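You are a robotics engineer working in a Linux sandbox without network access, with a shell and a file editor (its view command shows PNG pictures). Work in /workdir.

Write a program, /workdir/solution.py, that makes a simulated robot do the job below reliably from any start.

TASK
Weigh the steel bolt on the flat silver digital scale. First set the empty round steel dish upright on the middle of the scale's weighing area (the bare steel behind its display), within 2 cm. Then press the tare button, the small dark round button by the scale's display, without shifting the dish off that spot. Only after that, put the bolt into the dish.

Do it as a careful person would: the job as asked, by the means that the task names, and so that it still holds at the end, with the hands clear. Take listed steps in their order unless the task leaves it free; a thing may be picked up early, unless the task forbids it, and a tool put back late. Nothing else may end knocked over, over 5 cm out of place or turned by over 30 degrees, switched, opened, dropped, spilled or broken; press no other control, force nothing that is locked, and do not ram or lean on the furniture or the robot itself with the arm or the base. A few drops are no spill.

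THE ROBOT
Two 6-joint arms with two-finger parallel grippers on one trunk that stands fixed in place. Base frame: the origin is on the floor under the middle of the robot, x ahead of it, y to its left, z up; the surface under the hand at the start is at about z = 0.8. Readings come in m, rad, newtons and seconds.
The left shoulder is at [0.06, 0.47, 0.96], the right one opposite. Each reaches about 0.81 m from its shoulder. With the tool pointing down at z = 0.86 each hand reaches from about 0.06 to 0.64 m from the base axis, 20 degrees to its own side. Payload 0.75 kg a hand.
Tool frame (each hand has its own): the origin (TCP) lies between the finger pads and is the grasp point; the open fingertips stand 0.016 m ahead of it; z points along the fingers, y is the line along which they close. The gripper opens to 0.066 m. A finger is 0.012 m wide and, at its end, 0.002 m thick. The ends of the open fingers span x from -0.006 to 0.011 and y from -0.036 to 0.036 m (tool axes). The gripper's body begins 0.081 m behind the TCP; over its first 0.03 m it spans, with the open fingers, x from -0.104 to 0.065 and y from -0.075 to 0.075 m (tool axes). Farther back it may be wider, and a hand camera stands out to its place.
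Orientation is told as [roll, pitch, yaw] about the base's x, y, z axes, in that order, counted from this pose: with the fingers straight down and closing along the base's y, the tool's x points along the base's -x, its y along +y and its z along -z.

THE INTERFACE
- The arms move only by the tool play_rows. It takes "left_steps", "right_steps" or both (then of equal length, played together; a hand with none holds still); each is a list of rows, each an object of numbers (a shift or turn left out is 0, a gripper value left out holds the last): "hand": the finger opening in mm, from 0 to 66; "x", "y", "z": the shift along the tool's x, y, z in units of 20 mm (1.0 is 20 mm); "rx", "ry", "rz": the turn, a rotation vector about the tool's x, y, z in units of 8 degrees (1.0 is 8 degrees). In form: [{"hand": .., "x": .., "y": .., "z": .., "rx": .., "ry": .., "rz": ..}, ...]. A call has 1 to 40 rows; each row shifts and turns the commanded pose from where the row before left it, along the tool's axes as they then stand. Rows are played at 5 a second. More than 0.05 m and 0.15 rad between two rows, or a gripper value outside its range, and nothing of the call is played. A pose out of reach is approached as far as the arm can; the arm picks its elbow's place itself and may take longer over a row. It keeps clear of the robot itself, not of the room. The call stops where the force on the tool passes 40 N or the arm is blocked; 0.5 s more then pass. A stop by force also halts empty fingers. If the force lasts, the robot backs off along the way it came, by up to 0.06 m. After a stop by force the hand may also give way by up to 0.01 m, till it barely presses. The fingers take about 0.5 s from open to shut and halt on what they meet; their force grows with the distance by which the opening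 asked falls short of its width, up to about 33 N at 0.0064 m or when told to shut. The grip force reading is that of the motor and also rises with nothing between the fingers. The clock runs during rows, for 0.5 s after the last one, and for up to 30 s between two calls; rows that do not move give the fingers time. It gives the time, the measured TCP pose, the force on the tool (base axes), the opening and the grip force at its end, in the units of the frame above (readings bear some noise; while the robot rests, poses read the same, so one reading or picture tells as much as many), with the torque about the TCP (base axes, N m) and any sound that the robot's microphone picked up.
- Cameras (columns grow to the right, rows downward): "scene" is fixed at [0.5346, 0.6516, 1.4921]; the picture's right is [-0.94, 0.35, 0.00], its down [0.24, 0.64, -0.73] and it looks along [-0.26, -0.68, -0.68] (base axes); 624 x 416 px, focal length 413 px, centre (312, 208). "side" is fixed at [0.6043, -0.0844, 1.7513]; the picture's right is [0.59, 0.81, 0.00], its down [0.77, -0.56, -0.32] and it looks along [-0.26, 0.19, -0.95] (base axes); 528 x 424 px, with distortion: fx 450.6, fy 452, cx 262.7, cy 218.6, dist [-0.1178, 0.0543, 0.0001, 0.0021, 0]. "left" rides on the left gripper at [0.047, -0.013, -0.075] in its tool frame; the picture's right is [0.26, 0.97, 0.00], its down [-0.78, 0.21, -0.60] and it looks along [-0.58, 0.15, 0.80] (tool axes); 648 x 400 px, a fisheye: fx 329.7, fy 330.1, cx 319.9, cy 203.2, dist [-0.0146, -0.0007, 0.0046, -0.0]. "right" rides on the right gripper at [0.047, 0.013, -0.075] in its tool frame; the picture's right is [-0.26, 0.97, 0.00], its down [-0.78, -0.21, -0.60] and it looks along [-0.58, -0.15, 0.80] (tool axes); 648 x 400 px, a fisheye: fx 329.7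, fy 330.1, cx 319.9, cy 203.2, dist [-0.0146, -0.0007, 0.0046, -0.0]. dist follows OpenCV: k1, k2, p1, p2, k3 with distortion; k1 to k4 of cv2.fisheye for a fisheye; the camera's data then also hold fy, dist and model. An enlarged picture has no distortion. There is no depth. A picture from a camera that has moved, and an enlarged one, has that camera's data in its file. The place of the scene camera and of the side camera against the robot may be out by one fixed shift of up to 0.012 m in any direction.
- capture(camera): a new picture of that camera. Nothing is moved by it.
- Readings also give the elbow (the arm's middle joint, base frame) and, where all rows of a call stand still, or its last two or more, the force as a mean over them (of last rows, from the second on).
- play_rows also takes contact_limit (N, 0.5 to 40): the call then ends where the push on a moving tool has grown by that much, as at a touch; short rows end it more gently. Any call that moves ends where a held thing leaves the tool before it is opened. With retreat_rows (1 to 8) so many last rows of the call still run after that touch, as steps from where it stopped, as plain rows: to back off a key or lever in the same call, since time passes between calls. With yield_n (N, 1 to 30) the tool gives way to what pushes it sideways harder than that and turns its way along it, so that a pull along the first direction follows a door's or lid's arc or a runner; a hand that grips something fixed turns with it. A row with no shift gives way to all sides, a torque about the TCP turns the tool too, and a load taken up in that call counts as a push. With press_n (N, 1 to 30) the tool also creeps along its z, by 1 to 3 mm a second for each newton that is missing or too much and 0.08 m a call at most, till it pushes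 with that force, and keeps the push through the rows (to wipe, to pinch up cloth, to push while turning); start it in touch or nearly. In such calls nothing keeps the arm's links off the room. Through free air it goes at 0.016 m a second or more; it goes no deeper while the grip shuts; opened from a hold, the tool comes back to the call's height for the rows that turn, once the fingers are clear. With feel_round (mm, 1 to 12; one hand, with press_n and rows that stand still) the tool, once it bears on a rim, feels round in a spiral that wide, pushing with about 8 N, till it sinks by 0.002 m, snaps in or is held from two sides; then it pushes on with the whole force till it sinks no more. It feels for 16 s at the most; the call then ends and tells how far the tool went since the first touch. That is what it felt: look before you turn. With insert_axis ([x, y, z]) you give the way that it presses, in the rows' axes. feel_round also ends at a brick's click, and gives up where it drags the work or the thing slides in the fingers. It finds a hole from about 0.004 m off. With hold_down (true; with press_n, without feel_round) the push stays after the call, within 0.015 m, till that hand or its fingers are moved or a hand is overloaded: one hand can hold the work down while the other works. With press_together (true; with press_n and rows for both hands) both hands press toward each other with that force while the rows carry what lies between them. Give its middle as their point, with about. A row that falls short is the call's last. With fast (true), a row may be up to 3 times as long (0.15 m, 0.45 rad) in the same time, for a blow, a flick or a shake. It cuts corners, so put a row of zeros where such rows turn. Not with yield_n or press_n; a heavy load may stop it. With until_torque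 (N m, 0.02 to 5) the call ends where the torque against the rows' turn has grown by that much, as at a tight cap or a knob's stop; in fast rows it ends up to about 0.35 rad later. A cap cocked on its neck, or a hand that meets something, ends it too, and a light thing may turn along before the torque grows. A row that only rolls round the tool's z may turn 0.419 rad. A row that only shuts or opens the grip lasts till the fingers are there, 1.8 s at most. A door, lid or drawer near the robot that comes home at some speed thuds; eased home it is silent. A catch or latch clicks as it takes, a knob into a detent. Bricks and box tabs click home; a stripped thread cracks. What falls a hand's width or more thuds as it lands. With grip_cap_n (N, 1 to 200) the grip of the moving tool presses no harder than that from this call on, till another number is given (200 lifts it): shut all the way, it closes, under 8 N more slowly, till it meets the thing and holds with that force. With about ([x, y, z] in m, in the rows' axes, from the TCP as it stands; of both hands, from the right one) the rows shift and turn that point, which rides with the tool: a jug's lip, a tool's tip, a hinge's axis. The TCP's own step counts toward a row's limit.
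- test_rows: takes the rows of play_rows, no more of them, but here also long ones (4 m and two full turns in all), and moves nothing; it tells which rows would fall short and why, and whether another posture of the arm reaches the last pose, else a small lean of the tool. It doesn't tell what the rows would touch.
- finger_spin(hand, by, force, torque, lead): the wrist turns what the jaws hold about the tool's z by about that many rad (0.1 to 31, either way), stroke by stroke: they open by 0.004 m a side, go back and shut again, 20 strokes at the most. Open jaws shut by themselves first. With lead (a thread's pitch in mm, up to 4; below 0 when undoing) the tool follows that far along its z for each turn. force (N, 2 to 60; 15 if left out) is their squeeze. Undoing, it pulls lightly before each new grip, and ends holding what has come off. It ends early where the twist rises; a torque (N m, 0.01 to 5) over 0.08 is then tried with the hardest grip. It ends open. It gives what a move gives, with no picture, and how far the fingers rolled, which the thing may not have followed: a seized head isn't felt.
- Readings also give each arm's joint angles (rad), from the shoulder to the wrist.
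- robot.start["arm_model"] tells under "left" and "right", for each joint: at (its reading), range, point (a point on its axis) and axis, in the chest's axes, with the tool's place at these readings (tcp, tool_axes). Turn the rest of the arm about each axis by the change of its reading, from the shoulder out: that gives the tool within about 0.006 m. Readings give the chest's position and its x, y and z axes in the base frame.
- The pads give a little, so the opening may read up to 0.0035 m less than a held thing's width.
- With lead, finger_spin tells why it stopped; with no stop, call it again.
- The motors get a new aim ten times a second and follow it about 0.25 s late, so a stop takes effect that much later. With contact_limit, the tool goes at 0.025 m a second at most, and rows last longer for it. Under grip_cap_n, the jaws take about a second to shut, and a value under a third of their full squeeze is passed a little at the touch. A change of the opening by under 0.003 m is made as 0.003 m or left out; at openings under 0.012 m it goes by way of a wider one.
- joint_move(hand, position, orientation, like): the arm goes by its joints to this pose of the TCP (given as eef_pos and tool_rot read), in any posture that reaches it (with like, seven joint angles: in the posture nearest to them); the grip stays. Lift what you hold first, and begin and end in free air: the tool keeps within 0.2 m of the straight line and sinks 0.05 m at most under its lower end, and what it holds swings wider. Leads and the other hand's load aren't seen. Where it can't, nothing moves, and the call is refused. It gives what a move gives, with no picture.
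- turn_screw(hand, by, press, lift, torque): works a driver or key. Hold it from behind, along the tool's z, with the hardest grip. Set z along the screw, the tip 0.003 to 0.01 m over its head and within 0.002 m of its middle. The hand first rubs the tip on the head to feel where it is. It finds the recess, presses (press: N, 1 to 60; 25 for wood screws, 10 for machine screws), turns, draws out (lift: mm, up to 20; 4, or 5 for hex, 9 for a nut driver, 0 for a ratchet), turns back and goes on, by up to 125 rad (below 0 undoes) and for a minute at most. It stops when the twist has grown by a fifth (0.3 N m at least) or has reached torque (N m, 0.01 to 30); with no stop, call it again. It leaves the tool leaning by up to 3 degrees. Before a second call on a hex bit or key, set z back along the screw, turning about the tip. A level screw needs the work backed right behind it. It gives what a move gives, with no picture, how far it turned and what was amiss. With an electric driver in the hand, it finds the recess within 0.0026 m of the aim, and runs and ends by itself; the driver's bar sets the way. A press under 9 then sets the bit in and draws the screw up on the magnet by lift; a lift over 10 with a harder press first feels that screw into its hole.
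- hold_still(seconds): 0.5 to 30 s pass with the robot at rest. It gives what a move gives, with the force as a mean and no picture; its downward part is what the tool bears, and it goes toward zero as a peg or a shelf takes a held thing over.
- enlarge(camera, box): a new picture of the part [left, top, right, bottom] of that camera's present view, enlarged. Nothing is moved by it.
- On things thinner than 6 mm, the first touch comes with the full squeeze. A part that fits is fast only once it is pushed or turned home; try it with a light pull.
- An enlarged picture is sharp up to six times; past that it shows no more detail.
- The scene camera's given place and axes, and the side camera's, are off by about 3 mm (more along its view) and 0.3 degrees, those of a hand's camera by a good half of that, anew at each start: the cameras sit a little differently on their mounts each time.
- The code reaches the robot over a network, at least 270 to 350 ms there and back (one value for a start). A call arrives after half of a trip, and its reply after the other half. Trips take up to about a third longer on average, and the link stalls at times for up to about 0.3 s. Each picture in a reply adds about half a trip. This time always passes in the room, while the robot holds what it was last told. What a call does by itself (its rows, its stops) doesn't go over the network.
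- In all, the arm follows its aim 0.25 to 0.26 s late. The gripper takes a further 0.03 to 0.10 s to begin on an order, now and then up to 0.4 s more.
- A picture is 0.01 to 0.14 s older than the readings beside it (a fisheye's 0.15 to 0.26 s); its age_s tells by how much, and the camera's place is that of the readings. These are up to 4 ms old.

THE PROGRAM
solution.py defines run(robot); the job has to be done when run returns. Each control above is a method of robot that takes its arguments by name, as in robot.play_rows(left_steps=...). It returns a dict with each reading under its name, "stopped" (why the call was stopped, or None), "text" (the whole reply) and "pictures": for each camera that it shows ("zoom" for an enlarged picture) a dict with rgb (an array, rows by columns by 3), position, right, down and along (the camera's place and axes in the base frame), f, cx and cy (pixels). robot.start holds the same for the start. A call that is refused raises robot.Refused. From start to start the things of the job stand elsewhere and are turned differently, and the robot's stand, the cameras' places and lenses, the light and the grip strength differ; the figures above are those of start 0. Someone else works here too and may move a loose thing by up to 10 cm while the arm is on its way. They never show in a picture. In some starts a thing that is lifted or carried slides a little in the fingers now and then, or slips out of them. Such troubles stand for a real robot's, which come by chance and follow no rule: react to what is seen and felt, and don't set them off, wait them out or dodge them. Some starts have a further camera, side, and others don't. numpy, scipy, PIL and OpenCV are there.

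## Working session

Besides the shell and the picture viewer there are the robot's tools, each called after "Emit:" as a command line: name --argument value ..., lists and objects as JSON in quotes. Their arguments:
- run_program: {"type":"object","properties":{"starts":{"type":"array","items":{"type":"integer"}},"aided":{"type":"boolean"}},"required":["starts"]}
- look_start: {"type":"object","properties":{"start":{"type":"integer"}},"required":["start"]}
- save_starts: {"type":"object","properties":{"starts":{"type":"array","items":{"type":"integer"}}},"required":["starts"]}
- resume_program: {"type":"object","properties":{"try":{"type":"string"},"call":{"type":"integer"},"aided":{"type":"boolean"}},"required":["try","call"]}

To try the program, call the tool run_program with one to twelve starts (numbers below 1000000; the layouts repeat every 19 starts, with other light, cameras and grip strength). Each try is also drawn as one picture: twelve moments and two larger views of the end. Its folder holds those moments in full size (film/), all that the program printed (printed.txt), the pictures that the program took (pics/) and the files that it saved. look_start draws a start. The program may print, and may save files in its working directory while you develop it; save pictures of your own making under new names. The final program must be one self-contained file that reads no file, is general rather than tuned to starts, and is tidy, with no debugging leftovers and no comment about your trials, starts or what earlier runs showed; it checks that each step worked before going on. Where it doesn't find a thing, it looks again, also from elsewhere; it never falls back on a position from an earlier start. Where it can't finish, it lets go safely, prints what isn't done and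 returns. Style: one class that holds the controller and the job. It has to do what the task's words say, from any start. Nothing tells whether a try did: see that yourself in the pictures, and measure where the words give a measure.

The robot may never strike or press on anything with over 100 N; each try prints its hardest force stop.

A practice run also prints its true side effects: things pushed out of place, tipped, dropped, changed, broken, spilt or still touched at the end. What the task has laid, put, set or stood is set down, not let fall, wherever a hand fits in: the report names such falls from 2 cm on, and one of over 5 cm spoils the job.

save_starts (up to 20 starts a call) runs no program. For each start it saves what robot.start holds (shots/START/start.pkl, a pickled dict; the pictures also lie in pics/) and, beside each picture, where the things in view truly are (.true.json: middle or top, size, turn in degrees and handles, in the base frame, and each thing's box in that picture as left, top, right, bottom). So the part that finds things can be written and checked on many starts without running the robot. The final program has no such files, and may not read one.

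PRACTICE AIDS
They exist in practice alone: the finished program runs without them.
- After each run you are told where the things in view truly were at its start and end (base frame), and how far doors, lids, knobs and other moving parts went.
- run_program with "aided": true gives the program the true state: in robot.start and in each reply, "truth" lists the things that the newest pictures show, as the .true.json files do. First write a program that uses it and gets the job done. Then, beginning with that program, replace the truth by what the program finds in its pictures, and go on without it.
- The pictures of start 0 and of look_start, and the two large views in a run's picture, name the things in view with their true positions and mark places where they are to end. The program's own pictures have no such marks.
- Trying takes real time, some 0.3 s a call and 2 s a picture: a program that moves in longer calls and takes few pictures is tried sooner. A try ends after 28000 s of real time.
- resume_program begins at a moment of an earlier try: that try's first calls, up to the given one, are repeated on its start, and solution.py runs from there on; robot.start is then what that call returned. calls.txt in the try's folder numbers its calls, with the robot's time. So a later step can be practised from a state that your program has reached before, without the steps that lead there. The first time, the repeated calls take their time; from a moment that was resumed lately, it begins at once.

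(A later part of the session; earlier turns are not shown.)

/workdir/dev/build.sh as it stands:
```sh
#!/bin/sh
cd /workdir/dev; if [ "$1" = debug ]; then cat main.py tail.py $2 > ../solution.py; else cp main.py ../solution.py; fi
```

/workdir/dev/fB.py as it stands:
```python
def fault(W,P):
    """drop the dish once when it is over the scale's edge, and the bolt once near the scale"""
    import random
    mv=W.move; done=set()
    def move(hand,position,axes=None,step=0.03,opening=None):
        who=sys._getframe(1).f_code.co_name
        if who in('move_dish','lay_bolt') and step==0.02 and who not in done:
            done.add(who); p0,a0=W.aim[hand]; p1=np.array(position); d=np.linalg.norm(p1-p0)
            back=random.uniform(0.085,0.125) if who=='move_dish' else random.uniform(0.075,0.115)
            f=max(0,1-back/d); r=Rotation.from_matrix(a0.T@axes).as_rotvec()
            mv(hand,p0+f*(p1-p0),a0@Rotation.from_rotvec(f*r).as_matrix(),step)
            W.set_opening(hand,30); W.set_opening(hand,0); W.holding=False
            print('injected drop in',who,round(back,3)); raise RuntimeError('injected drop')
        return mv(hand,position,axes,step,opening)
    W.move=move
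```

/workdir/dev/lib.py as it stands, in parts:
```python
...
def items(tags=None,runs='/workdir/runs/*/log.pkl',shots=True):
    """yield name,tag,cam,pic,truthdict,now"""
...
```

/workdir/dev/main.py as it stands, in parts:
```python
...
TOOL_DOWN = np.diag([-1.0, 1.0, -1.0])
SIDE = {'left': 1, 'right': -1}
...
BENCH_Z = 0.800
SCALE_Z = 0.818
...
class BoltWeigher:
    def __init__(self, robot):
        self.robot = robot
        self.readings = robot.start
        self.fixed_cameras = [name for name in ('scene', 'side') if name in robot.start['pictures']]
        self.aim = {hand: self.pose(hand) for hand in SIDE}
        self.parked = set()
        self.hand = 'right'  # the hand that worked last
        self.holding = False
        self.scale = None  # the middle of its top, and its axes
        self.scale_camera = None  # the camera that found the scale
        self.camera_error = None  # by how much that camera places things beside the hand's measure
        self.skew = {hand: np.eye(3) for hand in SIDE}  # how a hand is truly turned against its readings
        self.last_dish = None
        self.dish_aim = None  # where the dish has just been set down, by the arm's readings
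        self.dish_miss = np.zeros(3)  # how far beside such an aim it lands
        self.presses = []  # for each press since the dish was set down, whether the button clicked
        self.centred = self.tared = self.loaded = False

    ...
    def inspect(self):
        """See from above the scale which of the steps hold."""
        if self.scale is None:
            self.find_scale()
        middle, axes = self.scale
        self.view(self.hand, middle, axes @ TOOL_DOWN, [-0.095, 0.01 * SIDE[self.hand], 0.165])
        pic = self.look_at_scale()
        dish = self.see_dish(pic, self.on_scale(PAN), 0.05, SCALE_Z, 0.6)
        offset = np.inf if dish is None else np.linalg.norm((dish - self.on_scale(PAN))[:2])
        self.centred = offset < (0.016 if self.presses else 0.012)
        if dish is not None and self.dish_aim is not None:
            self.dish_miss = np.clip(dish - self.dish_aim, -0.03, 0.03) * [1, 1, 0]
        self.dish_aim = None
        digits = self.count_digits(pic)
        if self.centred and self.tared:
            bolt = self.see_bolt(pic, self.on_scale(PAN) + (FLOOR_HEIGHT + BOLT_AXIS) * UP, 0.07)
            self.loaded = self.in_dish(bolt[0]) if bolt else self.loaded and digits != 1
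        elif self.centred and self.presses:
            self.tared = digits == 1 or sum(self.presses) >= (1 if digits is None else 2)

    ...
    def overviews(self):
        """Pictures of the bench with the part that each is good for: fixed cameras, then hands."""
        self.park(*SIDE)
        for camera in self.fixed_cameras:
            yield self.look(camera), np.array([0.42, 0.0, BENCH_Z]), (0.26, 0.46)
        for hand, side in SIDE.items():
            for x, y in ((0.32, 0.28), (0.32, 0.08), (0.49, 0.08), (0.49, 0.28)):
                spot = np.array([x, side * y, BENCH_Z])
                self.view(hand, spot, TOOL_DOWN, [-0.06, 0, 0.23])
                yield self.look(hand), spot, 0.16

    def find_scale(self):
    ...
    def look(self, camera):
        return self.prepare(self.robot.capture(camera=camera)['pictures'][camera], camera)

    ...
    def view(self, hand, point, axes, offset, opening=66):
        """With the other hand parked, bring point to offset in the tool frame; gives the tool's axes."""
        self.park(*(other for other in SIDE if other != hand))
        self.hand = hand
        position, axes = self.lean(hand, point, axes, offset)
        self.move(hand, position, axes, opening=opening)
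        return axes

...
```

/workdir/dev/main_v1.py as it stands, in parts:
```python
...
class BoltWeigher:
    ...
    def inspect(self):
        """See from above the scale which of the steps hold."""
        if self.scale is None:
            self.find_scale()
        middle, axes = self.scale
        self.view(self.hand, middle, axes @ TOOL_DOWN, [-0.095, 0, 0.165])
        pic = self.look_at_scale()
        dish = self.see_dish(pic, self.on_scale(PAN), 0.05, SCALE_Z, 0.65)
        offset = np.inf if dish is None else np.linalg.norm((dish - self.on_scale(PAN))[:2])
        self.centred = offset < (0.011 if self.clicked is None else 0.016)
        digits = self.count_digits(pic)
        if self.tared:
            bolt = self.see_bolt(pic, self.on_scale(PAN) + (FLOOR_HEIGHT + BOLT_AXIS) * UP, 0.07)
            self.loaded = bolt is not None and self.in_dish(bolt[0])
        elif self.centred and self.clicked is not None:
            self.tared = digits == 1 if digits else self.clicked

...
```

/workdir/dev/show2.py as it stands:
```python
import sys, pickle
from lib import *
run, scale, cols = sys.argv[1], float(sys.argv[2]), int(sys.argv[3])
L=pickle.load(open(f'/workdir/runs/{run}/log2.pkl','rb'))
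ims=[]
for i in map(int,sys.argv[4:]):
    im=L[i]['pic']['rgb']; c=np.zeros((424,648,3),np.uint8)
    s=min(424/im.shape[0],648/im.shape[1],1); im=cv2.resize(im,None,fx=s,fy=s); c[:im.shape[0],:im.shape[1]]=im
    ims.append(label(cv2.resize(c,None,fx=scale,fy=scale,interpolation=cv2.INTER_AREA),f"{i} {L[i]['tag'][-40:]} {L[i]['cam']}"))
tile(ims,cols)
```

Emit:
run_program --starts '[57,58]'

```text
start 57: the program ran to its end; ended at 313 s after 208 calls; force stops 0; side effects: none; picture: runs/010_start57/film.png
truly, at the start (base frame, m): steel parts dish middle [0.395, -0.187, 0.821], turned -95.0 degrees; parts scale pan top [0.468, 0.1, 0.818], turned -90.0 degrees; parts scale tare button middle [0.364, 0.045, 0.819], slid to -0.0 (shut 0.0, open 0.002); bolt middle [0.489, 0.315, 0.809], turned 70.0 degrees; screw dish top [0.395, -0.187, 0.814], turned -95.0 degrees; parts scale middle [0.45, 0.1, 0.809], turned -90.0 degrees; nut middle [0.39, 0.29, 0.804], turned -90.0 degrees; code reader middle [0.674, -0.249, 0.883], turned -160.0 degrees; sponge middle [0.66, -0.14, 0.816]; valve housing middle [0.625, 0.222, 0.819], turned -89.0 degrees; route card middle [0.59, -0.42, 0.801], turned -87.0 degrees; valve housing middle [0.623, 0.316, 0.819], turned -89.0 degrees; cell lamp switch middle [0.595, 0.432, 0.867], turned to 90.0 degrees (shut 0.0, open 90.0)
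truly, at the end (base frame, m): steel parts dish middle [0.475, 0.102, 0.839], turned -48.0 degrees; parts scale pan top [0.468, 0.1, 0.818], turned -90.0 degrees; parts scale tare button middle [0.364, 0.045, 0.819], slid to -0.0 (shut 0.0, open 0.002); bolt middle [0.478, 0.098, 0.841], turned -42.0 degrees; screw dish top [0.475, 0.102, 0.832], turned -48.0 degrees; nut middle [0.39, 0.29, 0.804], turned -90.0 degrees; cell lamp switch middle [0.595, 0.432, 0.867], turned to 90.0 degrees (shut 0.0, open 90.0); start button middle [0.595, 0.482, 0.862], slid to -0.0 (shut 0.0, open 0.004); parts scale middle [0.45, 0.1, 0.809], turned -90.0 degrees; reset button middle [0.595, 0.528, 0.862], slid to -0.0 (shut 0.0, open 0.004); route card middle [0.59, -0.42, 0.801], turned -87.0 degrees
truly, parts that move: parts scale tare button slides from 0 (shut) to 2 (open) mm: -0 at the start, -0 to 1.3 on the way, -0 at the end; cell lamp switch turns from 0 (shut) to 90 (open) degrees: 90 at the start, 90 to 90 on the way, 90 at the end; start button slides from 0 (shut) to 4 (open) mm: -0 at the start, -0 to -0 on the way, -0 at the end; reset button slides from 0 (shut) to 4 (open) mm: -0 at the start, -0 to -0 on the way, -0 at the end; tools drawer slides from 0 (shut) to 400 (open) mm: 0 at the start, 0 to 0 on the way, 0 at the end; spares drawer slides from 0 (shut) to 400 (open) mm: 0 at the start, 0 to 0 on the way, 0 at the end; shuttle switch turns from 0 (shut) to 90 (open) degrees: 0 at the start, 0 to 0 on the way, 0 at the end
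Trouble: the bolt is no longer where it was
Done: the bolt is on the tared scale.

start 58: the program ran to its end; ended at 513 s after 306 calls; force stops 0; side effects: none; picture: runs/010_start58/film.png
truly, at the start (base frame, m): steel parts dish middle [0.42, -0.2, 0.821], turned -139.0 degrees; parts scale pan top [0.456, 0.05, 0.818], turned -90.0 degrees; parts scale tare button middle [0.352, -0.005, 0.819], slid to -0.0 (shut 0.0, open 0.002); bolt middle [0.521, 0.205, 0.809], turned -57.0 degrees; screw dish top [0.42, -0.2, 0.814], turned -139.0 degrees; parts scale middle [0.438, 0.05, 0.809], turned -90.0 degrees; nut middle [0.378, 0.24, 0.804], turned -90.0 degrees; valve housing middle [0.613, 0.172, 0.819], turned -89.0 degrees; cell lamp switch middle [0.545, 0.382, 0.867], turned to 90.0 degrees (shut 0.0, open 90.0); valve housing middle [0.611, 0.266, 0.819], turned -88.0 degrees; part tray middle [0.648, 0.22, 0.808], turned -88.0 degrees; sponge middle [0.648, -0.19, 0.816]; code reader middle [0.662, -0.299, 0.883], turned -160.0 degrees; part tray middle [0.65, 0.0, 0.808], turned -92.0 degrees; dust plug middle [0.686, 0.059, 0.835], turned -92.0 degrees; valve housing middle [0.685, 0.174, 0.819], turned -89.0 degrees
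truly, at the end (base frame, m): steel parts dish middle [0.42, -0.2, 0.821], turned -139.0 degrees; parts scale pan top [0.456, 0.05, 0.818], turned -90.0 degrees; parts scale tare button middle [0.352, -0.005, 0.819], slid to -0.0 (shut 0.0, open 0.002); bolt middle [0.521, 0.205, 0.809], turned -57.0 degrees; screw dish top [0.42, -0.2, 0.814], turned -139.0 degrees; nut middle [0.378, 0.24, 0.804], turned -90.0 degrees; cell lamp switch middle [0.545, 0.382, 0.867], turned to 90.0 degrees (shut 0.0, open 90.0); start button middle [0.545, 0.432, 0.862], slid to -0.0 (shut 0.0, open 0.004); reset button middle [0.545, 0.478, 0.862], slid to -0.0 (shut 0.0, open 0.004); route card middle [0.54, -0.47, 0.801], turned -87.0 degrees
truly, parts that move: parts scale tare button slides from 0 (shut) to 2 (open) mm: -0 at the start, -0 to -0 on the way, -0 at the end; cell lamp switch turns from 0 (shut) to 90 (open) degrees: 90 at the start, 90 to 90 on the way, 90 at the end; start button slides from 0 (shut) to 4 (open) mm: -0 at the start, -0 to -0 on the way, -0 at the end; reset button slides from 0 (shut) to 4 (open) mm: -0 at the start, -0 to -0 on the way, -0 at the end; shuttle switch turns from 0 (shut) to 90 (open) degrees: 0 at the start, 0 to 0 on the way, 0 at the end; gauge plunger slides from 0 (shut) to 29 (open) mm: -0 at the start, -0 to -0 on the way, -0 at the end; tools drawer slides from 0 (shut) to 400 (open) mm: 0 at the start, 0 to 0 on the way, 0 at the end
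Trouble: the scale is nowhere to be seen
Trouble: the scale is nowhere to be seen
Trouble: the scale is nowhere to be seen
Trouble: the scale is nowhere to be seen
Trouble: the scale is nowhere to be seen
Trouble: the scale is nowhere to be seen
Trouble: the scale is nowhere to be seen
Trouble: the scale is nowhere to be seen
Trouble: the scale is nowhere to be seen
Trouble: the scale is nowhere to be seen
Trouble: the scale is nowhere to be seen
Trouble: the scale is nowhere to be seen
Trouble: the scale is nowhere to be seen
Trouble: the scale is nowhere to be seen
Trouble: the scale is nowhere to be seen
Trouble: the scale is nowhere to be seen
Not done: setting the dish on the middle of the scale, taring the scale, putting the bolt into the dish
```

```bash
cd /workdir; head -28 runs/010_start58/trace.txt | cut -c1-150; grep -E "PIC|see_" runs/010_start57/trace.txt | cut -c1-120 | head -50; cd dev; python3 show2.py 010_start58 0.5 4 0 1 2 3 4 5 6 7
```

```text
1 t=3 inspect/find_scale/overviews/park l p=[ 242.2  378.5 1061.1] F=[10.3, -6.8, 4.8] op=0.066  lag=[ 2.2 -1.5  1.1]
2 t=6 inspect/find_scale/overviews/park r p=[ 241.5 -379.8 1061.2] F=[9.5, 6.9, 5.7] op=0.066  lag=[1.5 0.2 1.2]
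3 t=8 inspect/find_scale/overviews/view l p=[ 256.4  282.9 1031. ] F=[-7.5, 8.7, -5.5] op=0.066  lag=[-3.6  2.9  1. ]
4 PIC[0] inspect/find_scale/overviews/capture left 
    see_scale -> None score=0.11 
5 t=11 inspect/find_scale/overviews/view l p=[ 259.4   81.7 1032.9] F=[-7.7, 18.3, -8.2] op=0.066  lag=[-0.6  1.7  2.9]
6 PIC[1] inspect/find_scale/overviews/capture left 
    see_scale -> None score=0.41 
7 t=14 inspect/find_scale/overviews/view l p=[ 415.2   90.8 1030.8] F=[-18.9, 19.6, -10.1] op=0.066  lag=[-3.   0.1  4.5]
8 PIC[2] inspect/find_scale/overviews/capture left 
    see_scale -> None score=0.20 
9 t=18 inspect/find_scale/overviews/view l p=[ 431.4  278.4 1021.1] F=[18.1, -10.5, 4.7] op=0.066  lag=[ 1.4 -1.6 -8.9]
10 PIC[3] inspect/find_scale/overviews/capture left 
    see_scale -> None score=0.17 
11 t=21 inspect/find_scale/overviews/view/park l p=[ 241.5  378.1 1059.8] F=[11.0, -3.4, 4.2] op=0.066  lag=[ 1.5 -1.9 -0.2]
12 t=23 inspect/find_scale/overviews/view r p=[ 256.2 -284.4 1032.4] F=[-7.5, -9.6, -5.7] op=0.066  lag=[-3.8 -4.4  2.4]
13 PIC[4] inspect/find_scale/overviews/capture right 
    see_scale -> None score=0.04 
14 t=27 inspect/find_scale/overviews/view r p=[ 260.3  -82.3 1032.5] F=[-8.3, -17.3, -9.4] op=0.066  lag=[ 0.3 -2.3  2.5]
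15 PIC[5] inspect/find_scale/overviews/capture right 
    see_scale -> None score=0.19 
16 t=30 inspect/find_scale/overviews/view r p=[ 417.4  -92.7 1027. ] F=[-18.8, -19.8, -11.2] op=0.066  lag=[-0.8 -2.   0.7]
17 PIC[6] inspect/find_scale/overviews/capture right 
    see_scale -> None score=0.18 
18 t=33 inspect/find_scale/overviews/view r p=[ 430.1 -277.6 1022.7] F=[17.7, 10.7, 5.4] op=0.066  lag=[ 0.1  2.4 -7.3]
19 PIC[7] inspect/find_scale/overviews/capture right 
    see_scale -> None score=0.18 
20 t=35 let_go/lift r p=[ 428.6 -278.3 1024.4] F=[-2.4, -0.1, -9.7] op=0.066  lag=[ -1.4   1.7 -12.3]
4 PIC[0] inspect/find_scale/overviews/capture left 
    see_scale -> None score=0.08 
6 PIC[1] inspect/find_scale/overviews/capture left 
    see_scale -> ([462.   89.6 823.5], rot[ 1.6 -2.  -2.8]) score=1.34 
8 PIC[2] inspect/look_at_scale/capture left 
    see_scale -> ([458.2  95.1 819.4], rot[ 2.  -1.6 -2.9]) score=1.40 
    see_dish -> None score=0.55 
11 PIC[3] move_dish/find_dish/overviews/capture left 
    see_dish -> None score=0.45 
    see_dish -> None score=0.42 
13 PIC[4] move_dish/find_dish/overviews/capture left 
    see_dish -> None score=0.47 
    see_dish -> None score=0.47 
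15 PIC[5] move_dish/find_dish/overviews/capture left 
    see_dish -> None score=0.49 
    see_dish -> None score=0.50 
17 PIC[6] move_dish/find_dish/overviews/capture left 
    see_dish -> None score=0.48 
    see_dish -> None score=0.42 
20 PIC[7] move_dish/find_dish/overviews/capture right 
    see_dish -> None score=0.52 
    see_dish -> None score=0.57 
22 PIC[8] move_dish/find_dish/overviews/capture right 
    see_dish -> [ 410.1 -178.2  800. ] score=0.89 
24 PIC[9] move_dish/take_dish/capture right 
    see_dish -> [ 396.6 -177.5  800. ] score=1.19 
26 PIC[10] move_dish/take_dish/capture right 
    see_dish -> [ 393.4 -180.5  800. ] score=0.64 
49 PIC[11] inspect/look_at_scale/capture right 
    see_scale -> ([451.7 106.6 825.5], rot[-0.5 -1.9  2.2]) score=1.23 
    see_dish -> [480.5  73.3 818. ] score=1.11 
52 PIC[12] move_dish/find_dish/overviews/capture left 
    see_dish -> None score=0.44 
    see_dish -> None score=0.43 
54 PIC[13] move_dish/find_dish/overviews/capture left 
    see_dish -> [483.9  66.8 800. ] score=0.88 
57 PIC[14] move_dish/take_dish/capture right 
    see_dish -> [480.8  92.2 818. ] score=0.97 
59 PIC[15] move_dish/take_dish/capture right 
    see_dish -> [480.   90.2 818. ] score=0.59 
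80 PIC[16] inspect/look_at_scale/capture right 
    see_scale -> ([451.6 107.  824.3], rot[ 0.1 -0.6  2.3]) score=1.22 
    see_dish -> [474.6  89.1 818. ] score=0.87 
82 PIC[17] press_tare/capture right 
    see_button -> [364.5  49.5 821. ] score=0.90 
95 PIC[18] inspect/look_at_scale/capture right 
    see_scale -> ([450.6 107.2 825.5], rot[ 0.1 -1.5  2.3]) score=1.29 
    see_dish -> [472.7  88.3 818. ] score=0.82 
98 PIC[19] move_bolt/find_bolt/overviews/capture left 
    see_strips -> () score=0.15 
```

View /workdir/dev/m1.png

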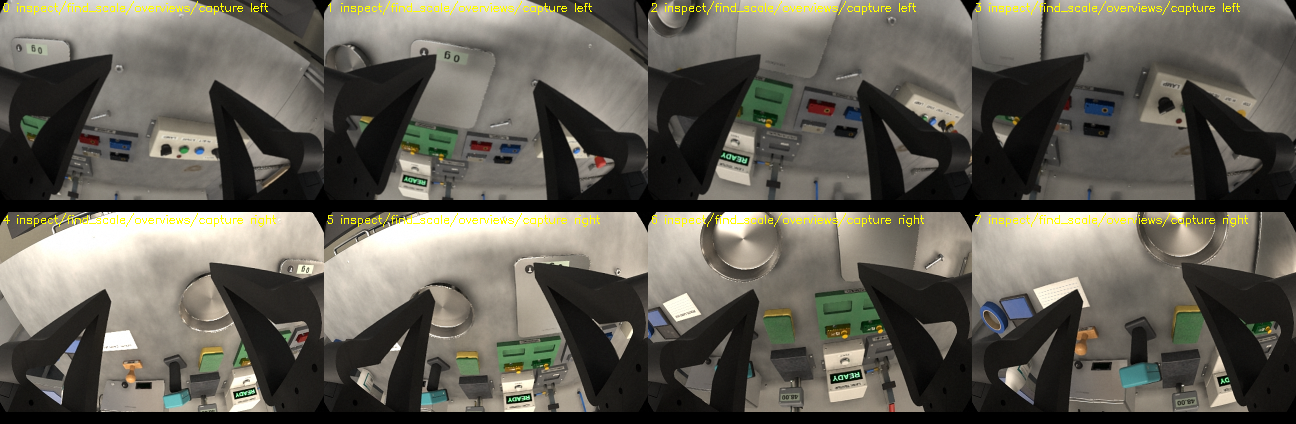

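```bash
cd /workdir/dev; python3 - <<'EOF'
s=open('main.py').read()
def rep(a,b):
    global s
    assert s.count(a)==1,(s.count(a),a)
    s=s.replace(a,b)
rep("""        for hand, side in SIDE.items():
            for x, y in ((0.32, 0.28), (0.32, 0.08), (0.49, 0.08), (0.49, 0.28)):
                spot = np.array([x, side * y, BENCH_Z])
                self.view(hand, spot, TOOL_DOWN, [-0.06, 0, 0.23])
                yield self.look(hand), spot, 0.16
""","""        shift = self.random.uniform(-0.03, 0.03, 2)  # so that the fingers hide other spots each time
        for hand, side in SIDE.items():
            for x, y in ((0.32, 0.31), (0.32, 0.17), (0.32, 0.03), (0.46, 0.03), (0.46, 0.17), (0.46, 0.31)):
                spot = np.append(shift + [x, side * y], BENCH_Z)
                self.view(hand, spot, TOOL_DOWN, [-0.06, 0, 0.23])
                yield self.look(hand), spot, 0.18
""")
rep("""        self.parked = set()
""","""        self.random = np.random.default_rng(0)
        self.parked = set()
""")
rep("0.05, SCALE_Z, 0.6)","0.05, SCALE_Z, 0.65)")
open('main.py','w').write(s)
EOF
./build.sh debug fB.py
```

```text
(no output)
```

Emit:
run_program --starts '[59,60,62,63]'

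```text
start 59: the program ran to its end; ended at 279 s after 166 calls; force stops 0; side effects: none; picture: runs/011_start59/film.png
truly, at the start (base frame, m): steel parts dish middle [0.39, -0.132, 0.821], turned 179.0 degrees; parts scale pan top [0.458, 0.05, 0.818], turned -90.0 degrees; parts scale tare button middle [0.354, -0.005, 0.819], slid to -0.0 (shut 0.0, open 0.002); bolt middle [0.458, 0.304, 0.809], turned -80.0 degrees; screw dish top [0.39, -0.132, 0.814], turned 179.0 degrees; nut middle [0.38, 0.24, 0.804], turned -90.0 degrees; parts scale middle [0.44, 0.05, 0.809], turned -90.0 degrees; cell lamp switch middle [0.545, 0.382, 0.867], turned to 90.0 degrees (shut 0.0, open 90.0); valve housing middle [0.615, 0.172, 0.819], turned -89.0 degrees; valve housing middle [0.613, 0.266, 0.819], turned -88.0 degrees; sponge middle [0.65, -0.19, 0.816]; start button middle [0.545, 0.432, 0.862], slid to -0.0 (shut 0.0, open 0.004); part tray middle [0.65, 0.22, 0.808], turned -88.0 degrees; code reader middle [0.664, -0.299, 0.883], turned -160.0 degrees; part tray middle [0.652, 0.0, 0.808], turned -92.0 degrees; dust plug middle [0.685, -0.035, 0.835], turned -92.0 degrees
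truly, at the end (base frame, m): steel parts dish middle [0.459, 0.052, 0.839], turned -131.0 degrees; parts scale pan top [0.458, 0.051, 0.818], turned -90.0 degrees; parts scale tare button middle [0.354, -0.004, 0.819], slid to -0.0 (shut 0.0, open 0.002); bolt middle [0.462, 0.048, 0.838], turned 129.0 degrees; screw dish top [0.459, 0.052, 0.832], turned -131.0 degrees; nut middle [0.38, 0.24, 0.804], turned -90.0 degrees; cell lamp switch middle [0.545, 0.382, 0.867], turned to 90.0 degrees (shut 0.0, open 90.0); start button middle [0.545, 0.432, 0.862], slid to -0.0 (shut 0.0, open 0.004); reset button middle [0.545, 0.478, 0.862], slid to -0.0 (shut 0.0, open 0.004); route card middle [0.54, -0.47, 0.801], turned -87.0 degrees
truly, parts that move: parts scale tare button slides from 0 (shut) to 2 (open) mm: -0 at the start, -0 to 2 on the way, -0 at the end; cell lamp switch turns from 0 (shut) to 90 (open) degrees: 90 at the start, 90 to 90 on the way, 90 at the end; start button slides from 0 (shut) to 4 (open) mm: -0 at the start, -0 to -0 on the way, -0 at the end; reset button slides from 0 (shut) to 4 (open) mm: -0 at the start, -0 to -0 on the way, -0 at the end; shuttle switch turns from 0 (shut) to 90 (open) degrees: 0 at the start, 0 to 0 on the way, 0 at the end; bench emergency stop slides from 0 (shut) to 7 (open) mm: 0 at the start, 0 to 0 on the way, 0 at the end; tools drawer slides from 0 (shut) to 400 (open) mm: 0 at the start, 0 to 0 on the way, 0 at the end
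injected drop in move_dish 0.124
Trouble: injected drop
Trouble: the bolt is no longer where it was
injected drop in lay_bolt 0.103
Trouble: injected drop
Done: the bolt is on the tared scale.

start 60: the program ran to its end; ended at 298 s after 174 calls; force stops 0; side effects: none; picture: runs/011_start60/film.png
truly, at the start (base frame, m): steel parts dish middle [0.332, -0.245, 0.821], turned 106.0 degrees; parts scale pan top [0.321, 0.05, 0.818], turned -90.0 degrees; parts scale tare button middle [0.217, -0.005, 0.819], slid to -0.0 (shut 0.0, open 0.002); bolt middle [0.341, 0.21, 0.809], turned -64.0 degrees; screw dish top [0.332, -0.245, 0.814], turned 106.0 degrees; parts scale middle [0.303, 0.05, 0.809], turned -90.0 degrees; valve housing middle [0.478, 0.172, 0.819], turned -89.0 degrees; nut middle [0.243, 0.24, 0.804], turned -90.0 degrees; valve housing middle [0.476, 0.266, 0.819], turned -89.0 degrees; dust plug middle [0.551, 0.059, 0.835], turned -92.0 degrees; part tray middle [0.513, 0.22, 0.808], turned -89.0 degrees; valve housing middle [0.55, 0.174, 0.819], turned -89.0 degrees; part tray middle [0.515, 0.0, 0.808], turned -92.0 degrees; valve housing middle [0.553, 0.046, 0.819], turned -92.0 degrees; dust plug middle [0.548, -0.035, 0.835], turned -92.0 degrees; valve housing middle [0.548, 0.268, 0.819], turned -89.0 degrees
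truly, at the end (base frame, m): steel parts dish middle [0.311, 0.047, 0.839], turned -124.0 degrees; parts scale pan top [0.321, 0.05, 0.818], turned -90.0 degrees; parts scale tare button middle [0.217, -0.005, 0.819], slid to -0.0 (shut 0.0, open 0.002); bolt middle [0.306, 0.041, 0.837], turned 119.0 degrees; screw dish top [0.311, 0.047, 0.832], turned -124.0 degrees; nut middle [0.243, 0.24, 0.804], turned -90.0 degrees; code reader middle [0.527, -0.299, 0.883], turned -160.0 degrees; valve housing middle [0.476, 0.266, 0.819], turned -89.0 degrees; cell lamp switch middle [0.545, 0.382, 0.867], turned to 90.0 degrees (shut 0.0, open 90.0); start button middle [0.545, 0.432, 0.862], slid to -0.0 (shut 0.0, open 0.004); reset button middle [0.545, 0.478, 0.862], slid to -0.0 (shut 0.0, open 0.004); shuttle switch middle [0.545, 0.532, 0.867], turned to 0.0 degrees (shut 0.0, open 90.0); valve housing middle [0.478, 0.172, 0.819], turned -89.0 degrees; route card middle [0.54, -0.47, 0.801], turned -87.0 degrees; part tray middle [0.513, 0.22, 0.808], turned -89.0 degrees; valve housing middle [0.548, 0.268, 0.819], turned -89.0 degrees
truly, parts that move: parts scale tare button slides from 0 (shut) to 2 (open) mm: -0 at the start, -0 to 2 on the way, -0 at the end; cell lamp switch turns from 0 (shut) to 90 (open) degrees: 90 at the start, 90 to 90 on the way, 90 at the end; start button slides from 0 (shut) to 4 (open) mm: -0 at the start, -0 to -0 on the way, -0 at the end; reset button slides from 0 (shut) to 4 (open) mm: -0 at the start, -0 to -0 on the way, -0 at the end; shuttle switch turns from 0 (shut) to 90 (open) degrees: 0 at the start, 0 to 0 on the way, 0 at the end; tools drawer slides from 0 (shut) to 400 (open) mm: 0 at the start, 0 to 0 on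 the way, 0 at the end
injected drop in move_dish 0.087
Trouble: injected drop
injected drop in lay_bolt 0.096
Trouble: injected drop
Done: the bolt is on the tared scale.

start 62: the program ran to its end; ended at 277 s after 160 calls; force stops 0; side effects: none; picture: runs/011_start62/film.png
truly, at the start (base frame, m): steel parts dish middle [0.454, -0.282, 0.821], turned -65.0 degrees; parts scale pan top [0.532, 0.0, 0.818], turned -90.0 degrees; parts scale tare button middle [0.428, -0.055, 0.819], slid to -0.0 (shut 0.0, open 0.002); bolt middle [0.583, 0.262, 0.81], turned 105.0 degrees; screw dish top [0.454, -0.282, 0.814], turned -65.0 degrees; nut middle [0.454, 0.19, 0.804], turned -90.0 degrees; parts scale middle [0.514, 0.0, 0.809], turned -90.0 degrees
truly, at the end (base frame, m): steel parts dish middle [0.527, 0.005, 0.839], turned -23.0 degrees; parts scale pan top [0.532, 0.0, 0.818], turned -90.0 degrees; parts scale tare button middle [0.428, -0.055, 0.819], slid to -0.0 (shut 0.0, open 0.002); bolt middle [0.516, 0.009, 0.838], turned 122.0 degrees; screw dish top [0.527, 0.005, 0.832], turned -23.0 degrees; nut middle [0.454, 0.19, 0.804], turned -90.0 degrees; start button middle [0.595, 0.382, 0.862], slid to -0.0 (shut 0.0, open 0.004); cell lamp switch middle [0.595, 0.332, 0.867], turned to 90.0 degrees (shut 0.0, open 90.0); reset button middle [0.595, 0.428, 0.862], slid to -0.0 (shut 0.0, open 0.004); shuttle switch middle [0.595, 0.482, 0.867], turned to 0.0 degrees (shut 0.0, open 90.0); bench emergency stop middle [0.603, 0.545, 0.899], slid to 0.0 (shut 0.0, open 0.007)
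truly, parts that move: parts scale tare button slides from 0 (shut) to 2 (open) mm: -0 at the start, -0 to 2 on the way, -0 at the end; start button slides from 0 (shut) to 4 (open) mm: -0 at the start, -0 to -0 on the way, -0 at the end; cell lamp switch turns from 0 (shut) to 90 (open) degrees: 90 at the start, 90 to 90 on the way, 90 at the end; reset button slides from 0 (shut) to 4 (open) mm: -0 at the start, -0 to -0 on the way, -0 at the end; shuttle switch turns from 0 (shut) to 90 (open) degrees: 0 at the start, 0 to 0 on the way, 0 at the end; bench emergency stop slides from 0 (shut) to 7 (open) mm: 0 at the start, 0 to 0 on the way, 0 at the end; tools drawer slides from 0 (shut) to 400 (open) mm: 0 at the start, 0 to 0 on the way, 0 at the end; spares drawer slides from 0 (shut) to 400 (open) mm: 0 at the start, 0 to 0 on the way, 0 at the end
Trouble: the dish is no longer where it was
injected drop in move_dish 0.089
Trouble: injected drop
injected drop in lay_bolt 0.078
Trouble: injected drop
Done: the bolt is on the tared scale.

start 63: the program ran to its end; ended at 612 s after 386 calls; force stops 0; side effects: bolt was dropped, not set down; bolt was let fall 8 cm into its place; picture: runs/011_start63/film.png
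truly, at the start (base frame, m): steel parts dish middle [0.373, -0.138, 0.821], turned -92.0 degrees; parts scale pan top [0.452, 0.05, 0.818], turned -90.0 degrees; parts scale tare button middle [0.348, -0.005, 0.819], slid to -0.0 (shut 0.0, open 0.002); bolt middle [0.329, 0.181, 0.809], turned -51.0 degrees; screw dish top [0.373, -0.138, 0.814], turned -92.0 degrees; code reader middle [0.658, -0.299, 0.883], turned -160.0 degrees; nut middle [0.374, 0.24, 0.804], turned -90.0 degrees; parts scale middle [0.434, 0.05, 0.809], turned -90.0 degrees; sponge middle [0.644, -0.19, 0.816]; route card middle [0.54, -0.47, 0.801], turned -87.0 degrees; dust plug middle [0.679, -0.035, 0.835], turned -92.0 degrees; valve housing middle [0.68, -0.048, 0.819], turned -92.0 degrees; part tray middle [0.646, 0.0, 0.808], turned -92.0 degrees; rubber stamp middle [0.65, -0.44, 0.839], turned -86.0 degrees; valve housing middle [0.609, 0.172, 0.819], turned -89.0 degrees; dust plug middle [0.682, 0.059, 0.835], turned -92.0 degrees
truly, at the end (base frame, m): steel parts dish middle [0.447, 0.044, 0.839], turned -33.0 degrees; parts scale pan top [0.452, 0.05, 0.818], turned -89.0 degrees; parts scale tare button middle [0.349, -0.006, 0.819], slid to -0.0 (shut 0.0, open 0.002); bolt middle [0.325, 0.109, 0.822], turned -151.0 degrees; screw dish top [0.447, 0.044, 0.832], turned -33.0 degrees; nut middle [0.374, 0.24, 0.804], turned -90.0 degrees; cell lamp switch middle [0.545, 0.382, 0.867], turned to 90.0 degrees (shut 0.0, open 90.0); start button middle [0.545, 0.432, 0.862], slid to -0.0 (shut 0.0, open 0.004); reset button middle [0.545, 0.478, 0.862], slid to -0.0 (shut 0.0, open 0.004); shuttle switch middle [0.545, 0.532, 0.867], turned to 0.0 degrees (shut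 0.0, open 90.0); route card middle [0.54, -0.47, 0.801], turned -87.0 degrees; bench emergency stop middle [0.553, 0.595, 0.899], slid to 0.0 (shut 0.0, open 0.007); valve housing middle [0.607, 0.266, 0.819], turned -88.0 degrees; parts scale middle [0.434, 0.05, 0.809], turned -89.0 degrees
truly, parts that move: parts scale tare button slides from 0 (shut) to 2 (open) mm: -0 at the start, -0 to 2 on the way, -0 at the end; cell lamp switch turns from 0 (shut) to 90 (open) degrees: 90 at the start, 90 to 90 on the way, 90 at the end; start button slides from 0 (shut) to 4 (open) mm: -0 at the start, -0 to -0 on the way, -0 at the end; reset button slides from 0 (shut) to 4 (open) mm: -0 at the start, -0 to -0 on the way, -0 at the end; shuttle switch turns from 0 (shut) to 90 (open) degrees: 0 at the start, 0 to 0 on the way, 0 at the end; bench emergency stop slides from 0 (shut) to 7 (open) mm: 0 at the start, 0 to 0 on the way, 0 at the end; tools drawer slides from 0 (shut) to 400 (open) mm: 0 at the start, 0 to 0 on the way, 0 at the end; gauge plunger slides from 0 (shut) to 29 (open) mm: -0 at the start, -0 to -0 on the way, -0 at the end
injected drop in move_dish 0.114
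Trouble: injected drop
injected drop in lay_bolt 0.095
Trouble: injected drop
Trouble: a finger met something beside the bolt
Trouble: a finger met something beside the bolt
Trouble: a finger met something beside the bolt
Trouble: a finger met something beside the bolt
Trouble: a finger met something beside the bolt
Trouble: a finger met something beside the bolt
Trouble: a finger met something beside the bolt
Trouble: a finger met something beside the bolt
Trouble: a finger met something beside the bolt
Trouble: a finger met something beside the bolt
Trouble: a finger met something beside the bolt
Trouble: a finger met something beside the bolt
Not done: putting the bolt into the dish
```

```bash
cd /workdir; for r in 009_start41 007_start42 008_start46; do grep -E "take_bolt/grip|lay_bolt/lift" runs/$r/trace.txt | cut -c1-140; done; echo; awk '/let_go/{n++} n==2' runs/011_start63/trace.txt | cut -c1-140 | sed -n '18,48p'; grep "PIC.*take_bolt" runs/011_start63/trace.txt | sed -n '5,8p'
```

```text
121 t=203 move_bolt/take_bolt/grip/set_opening l p=[337.8 198.3 817.2] F=[-1.5, 2.0, 0.3] op=0.0085 
122 t=205 move_bolt/lay_bolt/lift l p=[332.5 203.7 859.1] F=[0.4, 0.5, -1.1] op=0.0 stopped in row 5 (left hand): the held thing left the to
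151 t=247 move_bolt/take_bolt/grip/set_opening l p=[327.5 202.5 816.8] F=[2.3, -2.6, 4.9] op=0.0085 
152 t=249 move_bolt/lay_bolt/lift l p=[324.4 207.6 861.1] F=[1.1, -0.4, 0.5] op=0.0 stopped in row 5 (left hand): the held thing left the to
181 t=291 move_bolt/take_bolt/grip/set_opening l p=[319.1 206.4 816.7] F=[3.0, -3.8, 4.8] op=0.0085 
182 t=294 move_bolt/lay_bolt/lift l p=[314.9 210.6 897.8] F=[1.1, -0.3, -9.6] op=0.0083  lag=[ -2.2   2.6 -10.2]
74 t=129 move_bolt/take_bolt/grip/set_opening l p=[356.7 174.2 815.8] F=[-4.4, 4.4, 0.9] op=0.0083 
75 t=132 move_bolt/lay_bolt/lift l p=[352.9 177.6 873.7] F=[-3.3, 2.1, -2.0] op=0.0 stopped in row 7 (left hand): the held thing left the to
105 t=179 move_bolt/take_bolt/grip/set_opening l p=[354.7 171.3 815.6] F=[0.3, 0.0, 3.7] op=0.0086 
106 t=182 move_bolt/lay_bolt/lift l p=[349.6 175.5 893.6] F=[0.1, -0.5, -10.0] op=0.0083  lag=[ -2.2   2.9 -14.4]
69 t=122 move_bolt/take_bolt/grip/set_opening l p=[329.4 335.3 816.5] F=[-5.8, 2.4, 2.2] op=0.0084 
70 t=125 move_bolt/lay_bolt/lift l p=[324.2 338.7 889.8] F=[2.6, -0.2, 1.9] op=0.0 stopped in row 8 (left hand): the held thing left the too
99 t=167 move_bolt/take_bolt/grip/set_opening l p=[337.1 340.5 816.6] F=[2.4, -1.5, 1.1] op=0.0084 
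100 t=170 move_bolt/lay_bolt/lift l p=[332.3 344.4 900.3] F=[0.1, -0.2, -9.6] op=0.0084  lag=[-2.4  2.6 -7.7]

    see_strips -> ([487.8 -64.7 808.5], [319.8 103.3 808.5], [ 673.8 -351.2  808.5]) score=0.31 
114 t=193 move_bolt/find_bolt/view r p=[440.6 -80.7 994.7] F=[-19.4, -21.1, -9.1] op=0.0659  lag=[ 2.2 -2.4 -0.1]
115 PIC[27] move_bolt/find_bolt/capture right 
    see_strips -> () score=0.15 
116 t=197 move_bolt/find_bolt/view/park r p=[ 243.1 -377.3 1059.7] F=[10.7, 7.7, 4.7] op=0.0659  lag=[ 3.1  2.7 -0.3]
117 t=201 move_bolt/find_bolt/view l p=[ 285.9  107.  1001. ] F=[-8.5, 14.4, -5.7] op=0.0659  lag=[1.1 3.7 2.5]
118 PIC[28] move_bolt/find_bolt/capture left 
    see_strips -> ([334.  110.  808.5], [406.   62.  808.5], [404.5 137.  808.5]) score=0.41 
119 PIC[29] move_bolt/find_bolt/see_bolt/see_thread/enlarge/enlarge left 
    see_thread -> ([330.1 108.1 808.5], 28) score=0.72 
120 t=204 move_bolt/take_bolt/view l p=[329.5 106.8 911.9] F=[0.3, -1.0, 3.6] op=0.0297  lag=[-0.6 -1.3  3.4]
121 PIC[30] move_bolt/take_bolt/capture left 
122 PIC[31] move_bolt/take_bolt/see_thread/enlarge/enlarge left 
    see_thread -> ([330.2 113.2 808.5], 32) score=0.79 
123 t=207 move_bolt/take_bolt/view l p=[331.5 109.5 862.5] F=[0.7, -3.0, 5.8] op=0.0297  lag=[ 1.3 -3.7  6. ]
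124 PIC[32] move_bolt/take_bolt/capture left 
125 PIC[33] move_bolt/take_bolt/see_thread/enlarge/enlarge left 
    see_thread -> ([325.3 111.3 808.5], 32) score=0.80 
    feel goal [327.4 112.6 809. ]
126 t=210 move_bolt/take_bolt/feel/feel l p=[330.8 110.3 835.3] F=[3.5, -2.8, 5.7] op=0.0297  lag=[ 3.4 -2.3  7.3]
127 t=212 move_bolt/take_bolt/feel/feel l p=[328.5 111.6 831.7] F=[8.8, -8.0, 9.6] op=0.0297  lag=[ 4.5 -3.3  5.7]
128 t=213 move_bolt/take_bolt/feel/feel l p=[328.5 111.5 831.7] F=[4.9, -2.9, 11.4] op=0.0294  lag=[ 4.5 -3.4  7.7]
129 t=215 move_bolt/take_bolt/feel/feel l p=[328.3 111.7 831.7] F=[3.5, -4.4, 2.8] op=0.03  lag=[ 4.3 -3.2  3. ]
121 PIC[30] move_bolt/take_bolt/capture left 
122 PIC[31] move_bolt/take_bolt/see_thread/enlarge/enlarge left 
124 PIC[32] move_bolt/take_bolt/capture left 
125 PIC[33] move_bolt/take_bolt/see_thread/enlarge/enlarge left 
```

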